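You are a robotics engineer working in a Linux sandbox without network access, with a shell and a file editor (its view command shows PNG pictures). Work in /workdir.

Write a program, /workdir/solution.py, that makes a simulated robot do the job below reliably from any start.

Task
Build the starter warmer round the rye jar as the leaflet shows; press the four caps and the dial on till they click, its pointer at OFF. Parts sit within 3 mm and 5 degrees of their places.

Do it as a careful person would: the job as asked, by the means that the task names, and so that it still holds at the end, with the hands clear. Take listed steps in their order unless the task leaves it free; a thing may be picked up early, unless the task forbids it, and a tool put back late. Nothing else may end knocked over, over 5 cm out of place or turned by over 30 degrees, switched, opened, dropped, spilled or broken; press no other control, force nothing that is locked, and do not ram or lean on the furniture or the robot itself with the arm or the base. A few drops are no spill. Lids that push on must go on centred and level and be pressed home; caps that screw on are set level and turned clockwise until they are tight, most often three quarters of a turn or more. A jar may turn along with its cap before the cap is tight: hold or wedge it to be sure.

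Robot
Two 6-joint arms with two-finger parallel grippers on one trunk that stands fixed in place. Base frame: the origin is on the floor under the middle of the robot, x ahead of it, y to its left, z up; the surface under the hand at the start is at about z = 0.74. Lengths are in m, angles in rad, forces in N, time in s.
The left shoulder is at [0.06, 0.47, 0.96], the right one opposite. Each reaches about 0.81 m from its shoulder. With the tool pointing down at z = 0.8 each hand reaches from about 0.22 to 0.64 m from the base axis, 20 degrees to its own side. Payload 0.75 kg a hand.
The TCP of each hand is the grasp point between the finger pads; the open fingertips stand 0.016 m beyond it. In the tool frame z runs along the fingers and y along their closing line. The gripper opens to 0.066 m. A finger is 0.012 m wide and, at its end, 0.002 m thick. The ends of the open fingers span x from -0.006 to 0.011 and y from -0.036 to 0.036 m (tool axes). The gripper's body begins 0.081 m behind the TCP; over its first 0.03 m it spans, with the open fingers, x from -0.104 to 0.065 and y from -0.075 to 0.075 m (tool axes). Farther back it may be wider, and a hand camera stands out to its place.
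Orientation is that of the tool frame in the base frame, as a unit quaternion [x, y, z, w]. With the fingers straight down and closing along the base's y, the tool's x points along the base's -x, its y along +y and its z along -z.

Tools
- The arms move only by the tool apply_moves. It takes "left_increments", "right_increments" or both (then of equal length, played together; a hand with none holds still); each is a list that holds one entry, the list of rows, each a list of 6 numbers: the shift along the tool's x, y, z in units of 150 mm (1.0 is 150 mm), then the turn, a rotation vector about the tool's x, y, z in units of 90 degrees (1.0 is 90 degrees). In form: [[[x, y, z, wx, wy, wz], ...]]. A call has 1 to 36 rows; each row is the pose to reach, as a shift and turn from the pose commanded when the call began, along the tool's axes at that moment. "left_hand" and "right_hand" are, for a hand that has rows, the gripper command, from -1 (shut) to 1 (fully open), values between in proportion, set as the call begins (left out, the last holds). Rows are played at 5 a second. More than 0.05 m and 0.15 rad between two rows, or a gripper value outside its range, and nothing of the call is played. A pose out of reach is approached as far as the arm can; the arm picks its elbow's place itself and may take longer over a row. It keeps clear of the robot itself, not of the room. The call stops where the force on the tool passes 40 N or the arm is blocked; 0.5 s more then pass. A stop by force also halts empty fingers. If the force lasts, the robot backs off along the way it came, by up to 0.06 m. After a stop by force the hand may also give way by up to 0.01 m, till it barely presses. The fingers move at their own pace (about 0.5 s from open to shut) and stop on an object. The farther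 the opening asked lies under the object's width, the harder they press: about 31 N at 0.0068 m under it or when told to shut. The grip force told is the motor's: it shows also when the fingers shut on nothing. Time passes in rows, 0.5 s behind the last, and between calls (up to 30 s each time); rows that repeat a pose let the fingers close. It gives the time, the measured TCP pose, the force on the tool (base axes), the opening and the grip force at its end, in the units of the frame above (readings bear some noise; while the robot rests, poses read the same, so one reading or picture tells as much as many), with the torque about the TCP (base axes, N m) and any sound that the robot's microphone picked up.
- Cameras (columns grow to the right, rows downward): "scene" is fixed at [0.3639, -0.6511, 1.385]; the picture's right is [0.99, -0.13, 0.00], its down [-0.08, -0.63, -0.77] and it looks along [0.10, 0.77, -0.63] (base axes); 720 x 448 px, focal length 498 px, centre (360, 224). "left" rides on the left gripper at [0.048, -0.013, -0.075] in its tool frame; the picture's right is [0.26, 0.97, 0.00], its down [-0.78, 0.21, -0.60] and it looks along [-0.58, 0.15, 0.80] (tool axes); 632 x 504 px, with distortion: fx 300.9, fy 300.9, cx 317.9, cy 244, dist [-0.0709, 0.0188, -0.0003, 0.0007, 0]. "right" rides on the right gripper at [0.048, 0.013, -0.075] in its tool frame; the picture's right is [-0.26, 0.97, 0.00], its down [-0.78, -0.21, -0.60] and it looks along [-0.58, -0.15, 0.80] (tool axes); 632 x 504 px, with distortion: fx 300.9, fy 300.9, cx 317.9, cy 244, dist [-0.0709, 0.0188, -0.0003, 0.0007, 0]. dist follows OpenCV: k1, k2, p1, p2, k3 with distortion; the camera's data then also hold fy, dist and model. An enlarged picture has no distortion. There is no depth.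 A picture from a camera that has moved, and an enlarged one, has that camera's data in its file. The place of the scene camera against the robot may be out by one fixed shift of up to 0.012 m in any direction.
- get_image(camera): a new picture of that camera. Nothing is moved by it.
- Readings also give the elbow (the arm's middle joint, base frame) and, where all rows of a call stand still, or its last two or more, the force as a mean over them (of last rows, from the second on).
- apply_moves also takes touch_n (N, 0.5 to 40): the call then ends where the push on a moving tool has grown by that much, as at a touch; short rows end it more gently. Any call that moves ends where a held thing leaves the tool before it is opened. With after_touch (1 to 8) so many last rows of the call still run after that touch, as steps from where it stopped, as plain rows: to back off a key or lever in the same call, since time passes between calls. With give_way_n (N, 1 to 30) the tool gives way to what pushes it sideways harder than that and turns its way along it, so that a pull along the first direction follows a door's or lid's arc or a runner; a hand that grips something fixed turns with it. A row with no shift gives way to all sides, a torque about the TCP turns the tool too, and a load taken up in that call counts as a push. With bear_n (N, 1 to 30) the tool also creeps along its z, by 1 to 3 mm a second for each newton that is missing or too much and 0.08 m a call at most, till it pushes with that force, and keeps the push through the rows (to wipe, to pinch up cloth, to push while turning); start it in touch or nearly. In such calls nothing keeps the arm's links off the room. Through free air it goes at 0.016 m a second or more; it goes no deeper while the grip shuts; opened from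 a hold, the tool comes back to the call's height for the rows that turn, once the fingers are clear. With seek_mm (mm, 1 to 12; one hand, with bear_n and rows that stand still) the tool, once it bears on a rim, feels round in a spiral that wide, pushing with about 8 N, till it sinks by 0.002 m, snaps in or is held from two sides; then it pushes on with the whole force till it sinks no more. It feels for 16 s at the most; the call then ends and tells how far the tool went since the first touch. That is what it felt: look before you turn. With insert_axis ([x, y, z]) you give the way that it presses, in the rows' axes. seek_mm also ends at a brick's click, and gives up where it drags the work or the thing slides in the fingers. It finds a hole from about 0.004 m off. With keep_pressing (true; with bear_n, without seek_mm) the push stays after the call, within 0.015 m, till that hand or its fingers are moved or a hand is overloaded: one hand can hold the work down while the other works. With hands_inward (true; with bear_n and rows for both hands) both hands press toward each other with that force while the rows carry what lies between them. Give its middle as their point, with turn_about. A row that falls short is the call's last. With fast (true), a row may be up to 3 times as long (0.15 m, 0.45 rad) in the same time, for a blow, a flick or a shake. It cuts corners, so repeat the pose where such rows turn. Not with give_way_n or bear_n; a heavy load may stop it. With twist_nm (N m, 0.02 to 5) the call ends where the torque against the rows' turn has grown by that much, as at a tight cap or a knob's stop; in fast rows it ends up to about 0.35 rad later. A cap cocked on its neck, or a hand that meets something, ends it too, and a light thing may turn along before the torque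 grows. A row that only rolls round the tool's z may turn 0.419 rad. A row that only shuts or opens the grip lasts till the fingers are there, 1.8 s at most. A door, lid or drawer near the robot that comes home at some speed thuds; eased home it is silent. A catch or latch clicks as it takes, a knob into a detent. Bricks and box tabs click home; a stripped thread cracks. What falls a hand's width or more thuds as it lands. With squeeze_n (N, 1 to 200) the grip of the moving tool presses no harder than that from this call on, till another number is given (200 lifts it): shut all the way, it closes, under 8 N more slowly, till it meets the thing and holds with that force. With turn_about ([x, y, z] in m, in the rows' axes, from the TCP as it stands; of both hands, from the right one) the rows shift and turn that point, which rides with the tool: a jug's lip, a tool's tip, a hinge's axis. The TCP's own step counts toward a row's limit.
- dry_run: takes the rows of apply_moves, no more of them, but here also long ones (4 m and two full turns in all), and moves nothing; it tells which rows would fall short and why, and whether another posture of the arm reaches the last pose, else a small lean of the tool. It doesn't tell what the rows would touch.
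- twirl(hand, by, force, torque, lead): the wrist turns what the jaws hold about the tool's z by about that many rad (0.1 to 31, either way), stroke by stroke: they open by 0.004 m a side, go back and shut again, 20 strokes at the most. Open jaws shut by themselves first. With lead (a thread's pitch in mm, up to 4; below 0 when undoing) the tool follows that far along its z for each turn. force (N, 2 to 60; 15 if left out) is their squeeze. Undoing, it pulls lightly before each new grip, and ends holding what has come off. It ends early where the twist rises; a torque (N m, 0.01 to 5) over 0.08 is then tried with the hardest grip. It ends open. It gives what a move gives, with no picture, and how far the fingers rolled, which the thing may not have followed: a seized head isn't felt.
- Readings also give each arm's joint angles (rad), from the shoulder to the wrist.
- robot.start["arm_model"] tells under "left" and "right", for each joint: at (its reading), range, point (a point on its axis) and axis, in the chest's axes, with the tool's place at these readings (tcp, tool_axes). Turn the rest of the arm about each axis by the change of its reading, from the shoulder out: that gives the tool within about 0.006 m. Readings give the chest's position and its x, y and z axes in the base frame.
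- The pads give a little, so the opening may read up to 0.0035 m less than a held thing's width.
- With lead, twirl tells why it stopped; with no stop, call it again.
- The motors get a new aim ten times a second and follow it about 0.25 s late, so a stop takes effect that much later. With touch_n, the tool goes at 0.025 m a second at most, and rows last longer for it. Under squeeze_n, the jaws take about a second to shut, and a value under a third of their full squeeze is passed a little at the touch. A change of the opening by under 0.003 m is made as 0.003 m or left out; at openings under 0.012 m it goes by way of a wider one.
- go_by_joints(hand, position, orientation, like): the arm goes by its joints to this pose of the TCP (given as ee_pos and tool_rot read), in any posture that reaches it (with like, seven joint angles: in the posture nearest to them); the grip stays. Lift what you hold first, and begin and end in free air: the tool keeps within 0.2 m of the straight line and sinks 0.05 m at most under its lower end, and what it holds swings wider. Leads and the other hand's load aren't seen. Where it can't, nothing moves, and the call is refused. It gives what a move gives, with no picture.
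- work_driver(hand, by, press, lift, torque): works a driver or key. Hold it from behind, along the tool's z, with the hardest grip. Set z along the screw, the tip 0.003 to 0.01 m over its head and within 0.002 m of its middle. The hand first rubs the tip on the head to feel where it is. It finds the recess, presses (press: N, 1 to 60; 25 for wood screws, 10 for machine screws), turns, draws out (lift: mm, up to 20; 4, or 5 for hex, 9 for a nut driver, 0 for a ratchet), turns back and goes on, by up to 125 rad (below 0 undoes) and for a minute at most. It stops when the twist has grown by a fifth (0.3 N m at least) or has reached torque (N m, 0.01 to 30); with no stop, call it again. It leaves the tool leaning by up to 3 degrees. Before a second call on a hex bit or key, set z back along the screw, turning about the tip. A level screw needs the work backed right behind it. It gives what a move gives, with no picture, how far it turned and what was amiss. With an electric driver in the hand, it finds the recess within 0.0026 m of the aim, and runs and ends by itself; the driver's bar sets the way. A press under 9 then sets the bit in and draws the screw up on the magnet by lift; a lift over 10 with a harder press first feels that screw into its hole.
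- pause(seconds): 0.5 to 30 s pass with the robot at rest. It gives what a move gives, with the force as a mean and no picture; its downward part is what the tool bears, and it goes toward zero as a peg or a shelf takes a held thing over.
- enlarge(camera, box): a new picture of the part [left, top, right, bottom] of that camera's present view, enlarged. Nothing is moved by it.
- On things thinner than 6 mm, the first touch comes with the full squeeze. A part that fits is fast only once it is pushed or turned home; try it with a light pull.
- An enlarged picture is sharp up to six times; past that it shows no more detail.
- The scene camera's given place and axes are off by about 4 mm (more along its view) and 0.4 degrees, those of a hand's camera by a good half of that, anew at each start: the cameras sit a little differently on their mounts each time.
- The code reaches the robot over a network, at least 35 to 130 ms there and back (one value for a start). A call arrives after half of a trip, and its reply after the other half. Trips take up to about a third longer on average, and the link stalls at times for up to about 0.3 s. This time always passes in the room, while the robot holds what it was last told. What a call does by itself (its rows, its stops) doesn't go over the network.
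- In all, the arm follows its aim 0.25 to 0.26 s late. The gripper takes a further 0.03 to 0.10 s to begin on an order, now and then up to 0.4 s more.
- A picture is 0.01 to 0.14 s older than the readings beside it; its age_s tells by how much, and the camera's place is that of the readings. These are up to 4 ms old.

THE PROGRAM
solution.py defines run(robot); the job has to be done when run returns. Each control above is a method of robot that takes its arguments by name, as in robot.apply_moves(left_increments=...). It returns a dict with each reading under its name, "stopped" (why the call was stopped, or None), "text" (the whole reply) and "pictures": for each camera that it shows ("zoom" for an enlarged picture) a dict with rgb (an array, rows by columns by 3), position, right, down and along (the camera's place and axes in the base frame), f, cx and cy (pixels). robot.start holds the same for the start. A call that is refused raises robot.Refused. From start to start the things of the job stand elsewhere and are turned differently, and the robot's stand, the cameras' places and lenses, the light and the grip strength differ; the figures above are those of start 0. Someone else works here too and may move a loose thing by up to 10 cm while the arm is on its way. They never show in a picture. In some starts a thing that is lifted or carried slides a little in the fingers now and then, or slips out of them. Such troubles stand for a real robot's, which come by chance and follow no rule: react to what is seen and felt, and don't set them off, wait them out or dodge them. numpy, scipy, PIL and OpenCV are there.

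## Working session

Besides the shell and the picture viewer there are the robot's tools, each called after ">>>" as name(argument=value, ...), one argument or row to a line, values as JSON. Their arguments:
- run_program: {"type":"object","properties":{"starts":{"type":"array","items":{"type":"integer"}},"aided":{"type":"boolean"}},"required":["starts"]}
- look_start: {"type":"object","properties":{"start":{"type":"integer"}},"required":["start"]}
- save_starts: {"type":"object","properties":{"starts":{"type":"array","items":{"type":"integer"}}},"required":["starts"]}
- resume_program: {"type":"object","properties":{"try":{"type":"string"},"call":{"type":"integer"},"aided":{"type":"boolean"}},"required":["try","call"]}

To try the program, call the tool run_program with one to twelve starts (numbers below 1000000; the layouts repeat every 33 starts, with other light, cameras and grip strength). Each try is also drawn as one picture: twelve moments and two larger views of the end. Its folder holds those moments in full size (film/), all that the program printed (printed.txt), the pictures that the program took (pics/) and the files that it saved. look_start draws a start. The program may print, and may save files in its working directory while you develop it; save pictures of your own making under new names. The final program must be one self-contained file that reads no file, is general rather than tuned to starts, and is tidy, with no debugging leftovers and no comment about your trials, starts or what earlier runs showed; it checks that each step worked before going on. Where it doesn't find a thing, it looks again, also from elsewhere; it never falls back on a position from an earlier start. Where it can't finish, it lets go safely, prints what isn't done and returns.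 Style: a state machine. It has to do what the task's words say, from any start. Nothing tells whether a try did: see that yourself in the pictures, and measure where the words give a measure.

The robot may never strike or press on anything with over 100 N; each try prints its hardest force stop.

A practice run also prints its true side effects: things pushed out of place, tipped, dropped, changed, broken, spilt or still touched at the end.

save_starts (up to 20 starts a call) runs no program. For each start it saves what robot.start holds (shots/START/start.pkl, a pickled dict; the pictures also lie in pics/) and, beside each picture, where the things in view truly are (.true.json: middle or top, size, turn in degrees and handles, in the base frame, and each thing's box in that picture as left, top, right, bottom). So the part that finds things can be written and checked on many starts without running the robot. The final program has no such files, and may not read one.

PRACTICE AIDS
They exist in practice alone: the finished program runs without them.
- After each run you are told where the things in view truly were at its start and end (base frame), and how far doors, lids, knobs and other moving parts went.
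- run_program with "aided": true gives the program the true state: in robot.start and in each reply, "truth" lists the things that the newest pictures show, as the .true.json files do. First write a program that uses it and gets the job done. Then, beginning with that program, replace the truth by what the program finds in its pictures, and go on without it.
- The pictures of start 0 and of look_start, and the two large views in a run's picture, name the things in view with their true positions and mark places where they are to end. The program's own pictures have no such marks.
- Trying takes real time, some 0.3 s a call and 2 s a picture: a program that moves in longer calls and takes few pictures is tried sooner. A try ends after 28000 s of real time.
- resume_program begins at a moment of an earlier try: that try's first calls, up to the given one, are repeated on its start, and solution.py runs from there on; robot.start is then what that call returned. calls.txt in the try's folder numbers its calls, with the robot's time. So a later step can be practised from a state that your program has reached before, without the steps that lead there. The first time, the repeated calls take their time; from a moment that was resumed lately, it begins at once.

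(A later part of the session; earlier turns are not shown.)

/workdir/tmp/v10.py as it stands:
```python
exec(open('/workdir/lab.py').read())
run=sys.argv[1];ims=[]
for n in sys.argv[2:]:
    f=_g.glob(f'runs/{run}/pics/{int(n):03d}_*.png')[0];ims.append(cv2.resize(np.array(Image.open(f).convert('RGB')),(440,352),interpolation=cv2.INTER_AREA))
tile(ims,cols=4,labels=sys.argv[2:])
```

```bash
cd /workdir; cat src/e_bench.py; sed -n 270,290p src/g_hands.py; sed -n 1,36p src/b_arm.py
```

```text
# ---------------------------------------------------------------- the bench

WORKSPACE = (0.2, 0.84, -0.54, 0.56)
TABLE_TOP = block(0, 1.2, -1, 1, 0.6, TABLE)
TRUNK = block(-0.3, 0.186, -0.4, 0.4, 0.6, 0.95)
NEIGHBOURS = [block(0.2, 1, 0.54, 1, TABLE, 0.86), block(0.7, 1, -1, -0.36, TABLE, 1.0)]
UNSURVEYED = [block(0.2, 0.75, -0.6, 0.6, TABLE, 0.885),
              Solid([(x, y, z) for x, z in ((0.62, TABLE), (0.78, 1.04), (1.0, TABLE)) for y in (-1, 1)])]
SURVEY_SPOTS = {"left": ((0.33, 0.05), (0.55, 0.05), (0.66, 0.15), (0.6, 0.33), (0.35, 0.33)),
                "right": ((0.33, -0.02), (0.55, -0.02), (0.62, -0.25), (0.38, -0.25))}
# Height, distance toward the shoulder, and in degrees how far round the base and how far turned the camera is.
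BASE_POSTURES = ((0.32, 0.1, 0, 0), (0.25, 0.14, 70, -50), (0.25, 0.05, 0, -115), (0.24, 0.24, 0, -20),
                 (0.3, 0.18, -60, -30), (0.25, 0.14, -70, 60), (0.25, 0.05, 0, 115), (0.3, 0.18, 60, 40))


def clearance(bulk, solids, enough=0.03):
    """The least room between some balls and some solids, told up to what is enough."""
    least, lows, highs = enough, bulk[:, :3] - bulk[:, 3:] - enough, bulk[:, :3] + bulk[:, 3:] + enough
    lowest, highest = lows.min(0), highs.max(0)
    for solid in solids:
        low, high = solid.corners.min(0), solid.corners.max(0)
        if (highest > low).all() and (lowest < high).all():
            near = bulk[((highs > low) & (lows < high)).all(1)]
            least = (solid.gap(near[:, :3]) - near[:, 3]).min(initial=least)
    return least


def is_base(found):
    return found.support > 0.65 and found.count > 90


class Clutter:
    """All that is neither bare table nor a known thing, taken to stand some centimetres high."""
    top = TABLE + 0.05

    def __init__(self, views, solids):
        self.grid = grid = Grid(*WORKSPACE, 0.004)
        bare, steepest = np.zeros((2, len(grid.ys), len(grid.xs)))
        for view in views:
            wood, shown = grid.seen(view, view.mask("wood"), TABLE)
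            hidden = grid.seen(view, view.shade(solids, 6), TABLE)[0] > 0
            steep = shown * np.where(hidden, 0.01, unit(view.eye - grid.points(TABLE))[..., 2])
            bare, steepest = np.where(steep > steepest, np.maximum(wood, hidden), bare), np.maximum(steep, steepest)
        bare = cv2.morphologyEx((bare > 0.5).astype("u1"), cv2.MORPH_OPEN, np.ones((3, 3), "u1"))
        patches = cv2.connectedComponents(bare)[1]
        taken = (patches != np.bincount(patches[patches > 0]).argmax()).astype("u1")
        taken = cv2.morphologyEx(taken, cv2.MORPH_OPEN, np.ones((4, 4), "u1"))
        taken[[0, -1]] = taken[:, [0, -1]] = 1
        outside, inside = (cv2.distanceTransform(cells, cv2.DIST_L2, 5) for cells in (1 - taken, taken))
        self.distance = (outside - inside) * grid.cell
        self.corners = np.array([(WORKSPACE[0], WORKSPACE[2], TABLE), (WORKSPACE[1], WORKSPACE[3], self.top)])

    def gap(self, points):
        column, row = np.clip(self.grid.cells(points), 0, np.array(self.distance.shape[::-1]) - 1).T
        return np.maximum(self.distance[row, column], points[:, 2] - self.top)


class Bench:
    """What is known of the things on the table, and the means to look at them and to move among them."""

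    def __init__(self, robot):
        self.robot = robot
        self.left, self.right = self.arms = Arm(robot, "left"), Arm(robot, "right")
        self.lenses = {arm: robot.start["pictures"][arm.name] for arm in self.arms}
        self.base, self.clutter = Base(flat(z=BASE_TOP)), None
        self.things, self.parked = [], set()
        self.stands, self.sightings = [], []  # the poses that the base has had, and how the hands saw it there

    def all(self, kind):
        return [thing for thing in self.things if isinstance(thing, kind)]

    def carrier(self, thing):
        """What a thing stands in or on, or None where that is the table."""
        return next((other for other in self.things if thing in other.riders), None)

    def loose(self):
        """The parts that stand on the table."""
        return [part for part in self.all((Dial, Plate, Jar, Frame, Cap, Lid, Toppled)) if not self.carrier(part)]

    def nearer(self, frame):
        return min(self.arms, key=lambda arm: np.linalg.norm(arm.shoulder[:2] - frame[:2, 3]))

    def lifted(self, thing):
        if self.carrier(thing):
            self.carrier(thing).riders.remove(thing)

    def bodies(self, *without):
        return [solid for thing in self.things if thing not in without for solid in thing.bodies()]

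    def obstacles(self, *without):
        unknown = [self.clutter] if self.clutter else UNSURVEYED
        return [TABLE_TOP, TRUNK] + NEIGHBOURS + unknown + self.bodies(*without)

    # ---- moving

    def route(self, arm, goal, hand, solids):
        """The lowest way up, across and down to a set of joint readings that keeps clear, or None."""
        def room(path):
            return clearance(np.vstack([arm.bulk(joints, hand) for joints in path]), solids)

        def rise(joints, height):
            tool = arm.tool_at(joints)
            climb = max(height - tool[2, 3], 0)
            count = int(np.ceil(climb / 0.03))
            return [joints] + [arm.drawn_in(raised(tool, climb * (k + 1) / count)) for k in range(count)]

        ends = min(room([arm.joints]), room([goal]))
        best = None
        for height in np.arange(min(arm.tool[2, 3], arm.tool_at(goal)[2, 3]), 1.14, 0.025):
            up, down = rise(arm.joints, height), rise(goal, height)[::-1]
            if any(joints is None for joints in up + down):
                break
            across = list(np.linspace(up[-1], down[0], int(abs(down[0] - up[-1]).max() / 0.04) + 2))
            free = min(room(across) - 0.01, room(up + down))
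            if best is None or free > best[0] + 0.001:
                best = free, up[1:] + up[-1:] * (len(up) > 1) + across[-1:] * (1 + (len(down) > 1)) + down[1:]
            if free > min(0.015, ends - 0.001) and room(across) > 0.02:
                break
        return best[1] if best and best[0] > min(0, ends - 0.011) else None

    def travel(self, arm, goal, opening=None):
        """Takes an arm to a set of joint readings and sets its fingers there, with the other arm out of the way."""
        other = self.left if arm is self.right else self.right
        if other not in self.parked:
            self.park(other)
        self.go(arm, goal)
        if opening is not None and abs(opening - arm.opening) > 0.0015:
            arm.grip(opening)

    def go(self, arm, goal):
        hand = hand_balls(round(arm.opening, 3))
        if arm.load:
            hand = np.vstack([hand, balls(carry(inverse(arm.hold), arm.load.skin()), 0)])
        path = None if goal is None else self.route(arm, goal, hand, self.obstacles(arm.load))
        if path is None:
            raise Setback(f"there is no clear way for the {arm.name} arm")
        self.parked.discard(arm)
        arm.pursue(path, rest=2)

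    def park(self, arm):
        self.go(arm, arm.solve(pointing_down((0.33, 0.45 * arm.side, 1.06), 0)))
        self.parked.add(arm)

    # ---- looking

    def picture(self, arm, around=None, margin=0.02):
        """A new picture from a hand at rest; enlarged, where points are given, to what lies round them."""
        if around is None:
            return View(self.robot.get_image(camera=arm.name)["pictures"][arm.name], arm)
        whole = View(self.lenses[arm], arm)
        pixels = whole.pixels(around)
        pad = margin * whole.focal / np.linalg.norm(around.mean(0) - whole.eye)
        low, high = np.clip(pixels.min(0) - pad, 0, whole.size), np.clip(pixels.max(0) + pad, 0, whole.size)
        size = whole.size * np.clip(((high - low) / whole.size).max(), 1 / 5, 1)
        corner = np.clip((low + high - size) / 2, 0, whole.size - size)
        box = [int(round(value)) for value in (*corner, *corner + size)]
        return View(self.robot.enlarge(camera=arm.name, box=box)["pictures"]["zoom"], arm)

    def face(self, arm, target, height, away=0.0, round_by=0.0, turn=0.0, opening=WIDEST):
        """Shows a point to a hand's camera, from a height over it and some way toward the shoulder."""
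        bearing = arm.bearing(target)
        for extra in np.arange(0, 0.3, 0.02):
            back = rot([0, 0, bearing + round_by]) @ [away, 0, 0] + rot([0, 0, bearing]) @ [extra, 0, 0]
            joints = arm.solve(arm.looking(target + height * UP - back, target, bearing + turn))
            if joints is not None and clearance(arm.bulk(joints, hand_balls(WIDEST)), self.obstacles()) > 0.015:
                self.travel(arm, joints, opening)
                return True
        return False

    def screens(self, thing, *without):
        """The solids that can hide a part of a thing."""
        return [solid for solid in self.bodies(thing, *without, *self.all(Pane))
                if solid.corners[:, 2].max() > thing.frame[2, 3] + 0.005]

    def marks(self, kinds, without=None):
        """The outline, in the base's frame, of what it has of some kinds of things."""
        inward = inverse(self.base.frame)
        return joined(*[(mark.outline, inward @ mark.frame, [solid.at(inward) for solid in self.screens(mark)])
                        for mark in [self.base] + self.base.riders if isinstance(mark, kinds) and mark is not without])

    # ---- calibration

    def glimpse_base(self, view, middle, half):
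        """What is most like the base in one picture, allowing for a camera whose pose is known only roughly."""
        grid = Grid(middle[0] - half, middle[0] + half, middle[1] - half, middle[1] + half, 0.004)
        image, shown = Base.mosaic([view], grid)
        yaws = Base.yaws()
        scores = np.array([likeness(image, shown, *Base.pattern(*grid.stencil(0.165, yaw))) for yaw in yaws])
        guesses = [self.base.frame]
        for sector in np.split(np.arange(len(yaws)), 6):
            for score, row, column in grid.peaks(scores[sector].max(0), 2, 0.05):
                if score > 0.6 * scores.max():
                    yaw = yaws[sector[scores[sector, row, column].argmax()]]
                    guesses.append(flat(grid.xs[column], grid.ys[row], BASE_TOP, yaw))
        outline, reaches = self.marks((Base, Frame)), np.array([10, 7, 4, 2.5, 1.5, 1]) * MM
        fits = [fit([view], outline, guess, [0.03] * 3 + [0.1] * 3, reaches) for guess in guesses]
        return max(fits, key=lambda found: found.count * found.support)

    def search_base(self):
        """Looks for the base from place after place; what is lost in glare often shows in an enlarged picture."""
        for arm, x, y in ((self.left, 0.46, 0.08), (self.left, 0.56, 0.1), (self.left, 0.38, 0.02),
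                          (self.right, 0.5, -0.1), (self.left, 0.48, 0.25), (self.right, 0.4, -0.2)):
            if self.face(arm, np.array([x, y, BASE_TOP]), 0.36, 0.1, opening=0):
                found = self.glimpse_base(self.picture(arm), (x, y), 0.3)
                if found.support > 0.4 and not is_base(found):
                    view = self.picture(arm, carry(found.frame, Base.solids[0].corners), 0.04)
                    found = self.glimpse_base(view, found.frame[:2, 3], 0.2)
                if is_base(found):
                    return self.base.move(level(found.frame, BASE_TOP))
        raise Setback("the base is not in sight")

    def sight_base(self, arm, count):
        """Measures the base from so many postures of an arm, and corrects the arm's errors by them."""
        middle, seen = carry(self.base.frame, [0, -0.0285, 0]), 0
        for height, away, round_by, turn in BASE_POSTURES:
            if seen == count or not self.face(arm, middle, height, away, round_by * DEG, turn * DEG, opening=0):
                continue
            view = self.picture(arm, self.base.bodies()[0].corners, 0.015 if seen > 2 else 0.04)
            found = self.glimpse_base(view, middle, 0.2)
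            if is_base(found):
                seen += 1
                spread = np.linalg.inv(found.information) + np.diag([0.2 * MM] * 3 + [0.0007] * 3) ** 2
                self.sightings.append((arm, view.joints, inverse(view.frame) @ found.frame, len(self.stands) - 1,
                                       np.linalg.cholesky(np.linalg.inv(spread)).T))
                self.adjust()
        if seen < count * 0.6:
            raise Lost(self.base, f"is not seen well enough by the {arm.name} camera")

    def calibrate(self, count):
        """Measures the base where it now stands with both hands."""
        self.stands.append(self.base.frame)
        for arm in self.arms:
            self.sight_base(arm, count)

    def adjust(self):
        """Finds the encoder offsets, camera mounts and base poses that explain all sightings of the base."""
        stands, split = self.stands, 2 * len(ERRORS)
        spreads = np.r_[ERRORS, ERRORS, np.ones(3 * len(stands))]

        def misses(values):
            for arm, errors in zip(self.arms, (values * spreads)[:split].reshape(2, -1)):
                arm.correct(errors)
            shifts = values[split:].reshape(-1, 3)
            self.stands = [stand @ flat(x, y, 0, yaw) for stand, (x, y, yaw) in zip(stands, shifts)]
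            errors = [weight @ untwist(inverse(arm.tool_at(joints) @ arm.mount @ seen) @ self.stands[k])
                      for arm, joints, seen, k, weight in self.sightings]
            return np.concatenate([values] + errors)

        values = np.r_[self.left.errors, self.right.errors, np.zeros(3 * len(stands))] / spreads
        misses(least_squares(misses, values, x_scale="jac", loss="soft_l1", f_scale=2, max_nfev=12).x)
        self.base.move(self.stands[-1])

    # ---- finding things

    def overview(self, arm, spots):
        """Pictures from high above some places on the table."""
        return [self.picture(arm) for x, y in spots
                if self.face(arm, np.array([x, y, TABLE]), 0.38, 0.08, 0, -arm.bearing((x, y)))]

    def learn_wood(self, arm, views):
        """Notes the table's colour in a hand's camera; all other colours are judged against it."""
        grid = Grid(0.3, 0.64, -0.3, 0.33, 0.005)
        seen = [grid.seen(view, view.rgb.astype("f4"), TABLE) for view in views]
        if seen:
            arm.wood = np.median(np.vstack([image[shown] for image, shown in seen]), 0)

    def find(self, kind, views, count, *without):
        """Up to so many things of a kind, off the known ones but some; their pattern and outline have to fit."""
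        finds = []
        for score, frame in candidates(kind, views, WORKSPACE, count + 2, self.bodies(*without)):
            fits = [fit(views, kind.outline, guess, [0.004, 0.004, 1e-5, 1e-5, 1e-5, 0.05], COARSE[1:4],
                        self.screens(kind(guess), *without)) for guess in kind.guesses(frame, views)]
            found = max(fits, key=lambda found: found.count * found.support)
            if found.support > kind.hint:
                finds.append((score + found.support, kind(found.frame)))
        return [thing for _, thing in sorted(finds, key=lambda find: -find[0])[:count]]

    def take_stock(self, views):
        """Finds all things in the pictures; returns the names of those that are missing."""
        self.things, missing = [self.base], []
        for view in views:
            view.place()
        for kind, count in ((Leaflet, 1), (Lid, 1), (Frame, 1), (Jar, 1), (PaneRack, 1), (PostRack, 1), (Plate, 1),
                            (Dial, 1), (Cap, 4)):
            found = self.find(kind, views, count)
            self.things += found
            missing += [kind.name] * (count - len(found))
        for rack_kind, kind in ((PostRack, Post), (PaneRack, Pane)):
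            for rack in self.all(rack_kind):
                rack.riders = [kind(rack.frame @ flat(0, y, RACK_FLOOR - TABLE)) for y in rack.slots]
                self.things += rack.riders
        if not missing:
            self.clutter = Clutter(views, self.bodies())
        return missing

    def find_on_base(self, kind, views, part):
        """As find, for one part that has landed on the base."""
        landed = type(kind.__name__, (kind,), {"floor": BASE_TOP})
        return [found for found in self.find(landed, views, 4, part, self.base)
                if self.base.bodies()[0].gap(found.frame[:3, 3]) < MM]

    def relocate(self, thing):
        """Looks for a thing from above: round its last place, then all over the table, and last on the base."""
        if isinstance(thing, Base):
            return self.search_base()
        if isinstance(thing, (Post, Pane)):
            raise Lost(thing, "has fallen")
        kind, (x, y) = thing.upright if isinstance(thing, Toppled) else type(thing), thing.frame[:2, 3]
        rounds = ((self.nearer(thing.frame), ((x, y), (x - 0.08, y + 0.06), (x + 0.05, y - 0.06))),
                  *((arm, SURVEY_SPOTS[arm.name]) for arm in self.arms))
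        views, found = [], []
        for arm, spots in rounds:
            if not found:
                views += self.overview(arm, spots)
                found = views and self.find(kind, views, 1, thing, *thing.riders)
        if views and not found and kind in (Dial, Plate, Cap):
            found = self.find_on_base(kind, views, thing)
        if not found:
            raise Lost(thing, "is nowhere to be seen")
        turn = wrap(yaw_of(found[0].frame) - yaw_of(thing.frame), thing.period or 2 * np.pi)
        thing.move(flat(*found[0].frame[:3, 3], yaw_of(thing.frame) + turn))
        if kind.clicks:
            self.things[self.things.index(thing)] = self.inspect(thing, kind)

    def inspect(self, part, kind):
        """Looks from close by at whether the dial or a cap stands, lies or is upside down; returns it as what it is."""
        arm = self.nearer(part.frame)
        views = [self.picture(arm, part.bodies()[0].corners, 0.025) for side in np.array([0, 70, -70]) * DEG
                 if self.face(arm, part.frame[:3, 3], 0.17, 0.1, side, side)]
        spread, screens, tries = [0.006, 0.006, 0.002, 0.001, 0.001, 0.2], self.screens(part), []
        for tip, yaw in [(0.0, 0.0), (np.pi, 0.0)] + [(QUARTER, yaw) for yaw in np.arange(0, 360, 20) * DEG]:
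            shape, merit = toppled(kind, tip), 0.0
            frame = fit(views, shape.outline, part.frame @ flat(yaw=yaw), spread, COARSE, screens).frame
            for view in views:
                found = fit([view], shape.outline, frame, spread, FINE, screens)
                merit += (found.support - end_over_end(kind, found.frame @ shape.attitude, view)) / len(views)
            tries.append((merit, shape(level(frame, part.frame[2, 3]))))
        merit, best = max(tries, key=lambda each: each[0])
        self.robot.note("inspect", kind.name, round(merit, 2), best.tip, best.frame[:2, 3] * 1e3, yaw_of(best.frame) / DEG)
        if merit < 0.55:
            raise Lost(part, "does not show from close by")
        return best if best.tip else kind(kind.turned(best.frame, views))
            goal = goal if arm.line(arm.tool, flat(*give) @ goal) is None else flat(*give) @ goal
            arm.shift(goal, stride=0.006, touching=True)
            thing.move(level(arm.tool @ inverse(inward), thing.floor))
            if thing is bench.base:
                give = 0.8 * np.clip(goal[:2, 3] - arm.tool[:2, 3], -0.02, 0.02)
                view = bench.picture(arm)
                guesses = [thing.frame @ pivot @ flat(yaw=yaw) @ inverse(pivot) for yaw in (0, -0.08, 0.08)]
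                fits = [fit([view], Base.outline, guess, DRAGGED, COARSE) for guess in guesses]
                found = max(fits, key=lambda found: found.count)
                if found.support > 0.5:
                    thing.move(level(found.frame, BASE_TOP))
                    astray = wrap(yaw_of(thing.frame) - yaw_of(step))
                    astray -= np.clip(2 * astray, -0.06, 0.06)
                self.robot.note("drag", untwist(inverse(step) @ thing.frame) * 1e3, round(found.support, 2), arm.force, arm.opening * 1e3)
            if not arm.has_hold() or abs(astray) > 0.2:
                raise Lost(thing, "does not follow the hand")
        self.let_go(arm)


# ---------------------------------------------------------------- arms

UPPER_ARM = np.array([0.05955, 0.0, 0.3])
FOREARM = 0.3
HAND = 0.1998
FINGERTIP = 0.016
WIDEST = 0.066
LOWEST_JOINTS = np.array([-2.9, -1.6, 0.45, -2.6, 0.3, -2.9])
HIGHEST_JOINTS = np.array([2.9, 1.212, 2.9, 2.6, 2.1, 2.9])
ROW_SHIFT, ROW_TURN, MOST_ROWS = 0.045, 0.14, 36
STIFFNESS = np.array([43, 265, 227, 78, 37, 10])  # of the joints, in N m per radian
FRICTION = 2.5  # the upward force, in newtons, that a hand reads as it sinks freely
TOUCH = 5.0  # the rise in force, in newtons, that tells of a touch
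ERRORS = np.array([0.012] * 3 + [0.05] * 3 + [0.002] * 3 + [0.004] * 3 + [0.003, 0.003, 0.0015, 0.005, 0.005])
PAD = np.array([(x, 0, z) for z in np.linspace(-0.016, FINGERTIP, 33) for x in np.linspace(-0.002, 0.009, 12)])


def finger(sign, opening):
    """One finger in the tool frame, as rings of (z, x from, x to, thickness)."""
    rings = ((FINGERTIP, -0.003, 0.009, 0.002), (-0.016, -0.007, 0.018, 0.012), (-0.052, -0.013, 0.03, 0.02),
             (-0.081, -0.016, 0.03, 0.024))
    return np.array([(x, sign * (opening / 2 + y), z) for z, x0, x1, thick in rings for x in (x0, x1)
                     for y in (0, thick)])


@lru_cache(maxsize=None)
def hand_balls(opening):
    """The fingers, the gripper's body, its camera and the wrist as balls (x, y, z, radius) in the tool frame."""
    fingers = []
    for sign in (-1, 1):
        rings = finger(sign, opening).reshape(-1, 4, 3)
        rings = np.concatenate([rings, (rings[:, :2] + rings[:, 2:]) / 2], 1)
        fingers += [near + share * (far - near) for near, far in zip(rings, rings[1:]) for share in np.arange(5) / 5]
    body = [(x, y, -0.089) for x in np.linspace(-0.04, 0.04, 7) for y in np.linspace(-0.069, 0.069, 11)]
```

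```bash
cd /workdir; python3 tmp/v10.py 049_start151 292 296 298 319 326 327 919 920 924 943 947 949 975 979 982 989 1004 1008 1031 1123 1165 1170 1283 1306; cp tmp/a.png tmp/b.png
```

```text
(no output)
```

View /workdir/tmp/b.png

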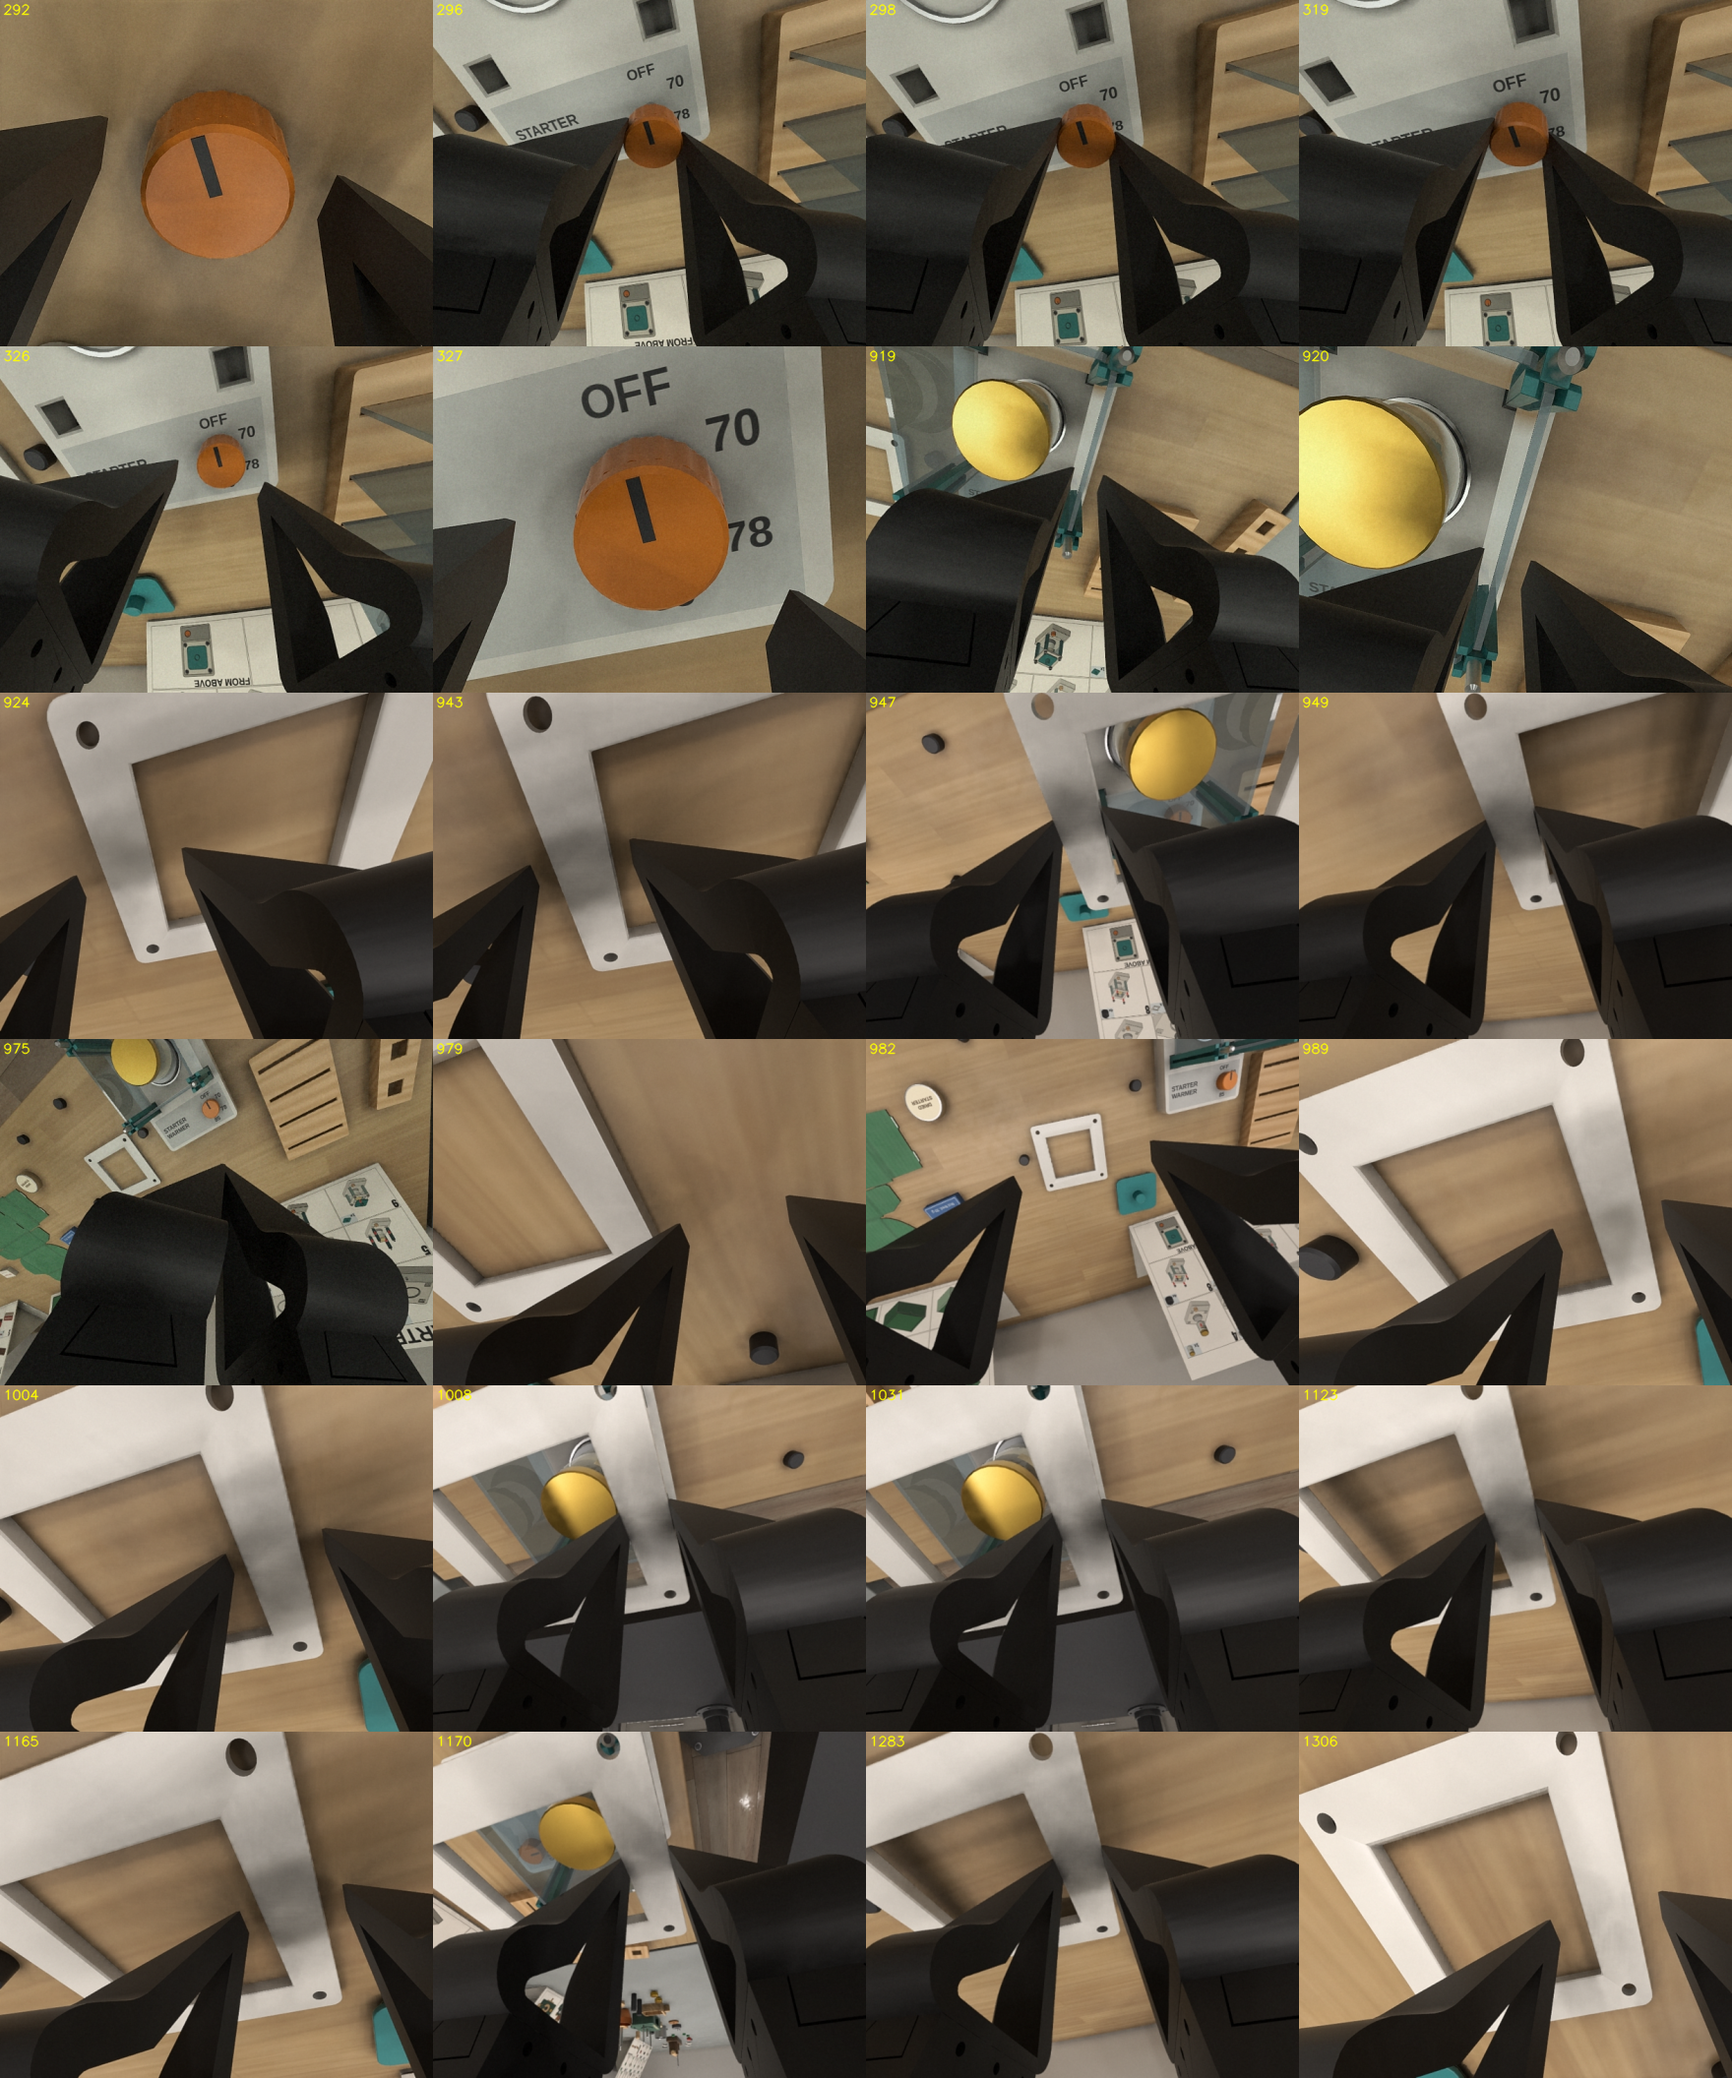

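```bash
cd /workdir; python3 tmp/v10.py 049_start151 349 350 353 367 371 375 387 388 409 424 425 448 485 486 537 588 640 704 784 848; cp tmp/a.png tmp/b.png; cat runs/049_start151/pics/388_zoom.json | head -c 900; sed -n '/^class Jar/,/^class /p' src/d_parts.py; sed -n '/^class Plate/,/^class /p' src/d_parts.py
```

```text
{"position": [0.3151, 0.0646, 0.8945], "right": [0.6538, 0.7561, 0.0278], "down": [0.6415, -0.5734, 0.5096], "along": [0.4013, -0.3154, -0.8599], "f": 627.8, "cx": 310.7, "cy": 413.7, "age_s": 0.03}class Jar(Thing):
    name, colour, radius, height = "jar", "gold", 0.027, 0.076
    levels = (0.065, 0.074)
    least, width, lowest, tilts, leeway, heavy = 0.6, 0.054, 0.054, (-20, 60), 0.0018, True
    solids = [drum(radius, 0, height)]
    shape = Shape(lathe((0.0265, 0.063), (0.0265, 0.074), (0.0255, 0.075)))

    @classmethod
    def outline(cls, eye):
        return [("gold", 1, cls.shape.silhouette(eye, 0.004))]

    @classmethod
    def holds(cls, degrees):
        """A hand that has to stretch for it takes its lid with the very fingertips."""
        gain = 0.008 * (degrees >= 40)
        return [flat(*-gain * unit(hold[:2, 2]), gain) @ hold for hold in super().holds(degrees)]


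class Post(Thing):
class Plate(Thing):
    name, colour, radius, height = "heat plate", "steel", 0.029, 0.012
    levels = (height,)
    least, width, lowest, leeway = 0.8, 0.058, 0.004, 0.0022
    solids = [drum(radius, 0, height)]

    @classmethod
    def outline(cls, eye):
        return [("blue", 1, arc(0.02755, cls.height, 72))]


class Jar(Thing):
```

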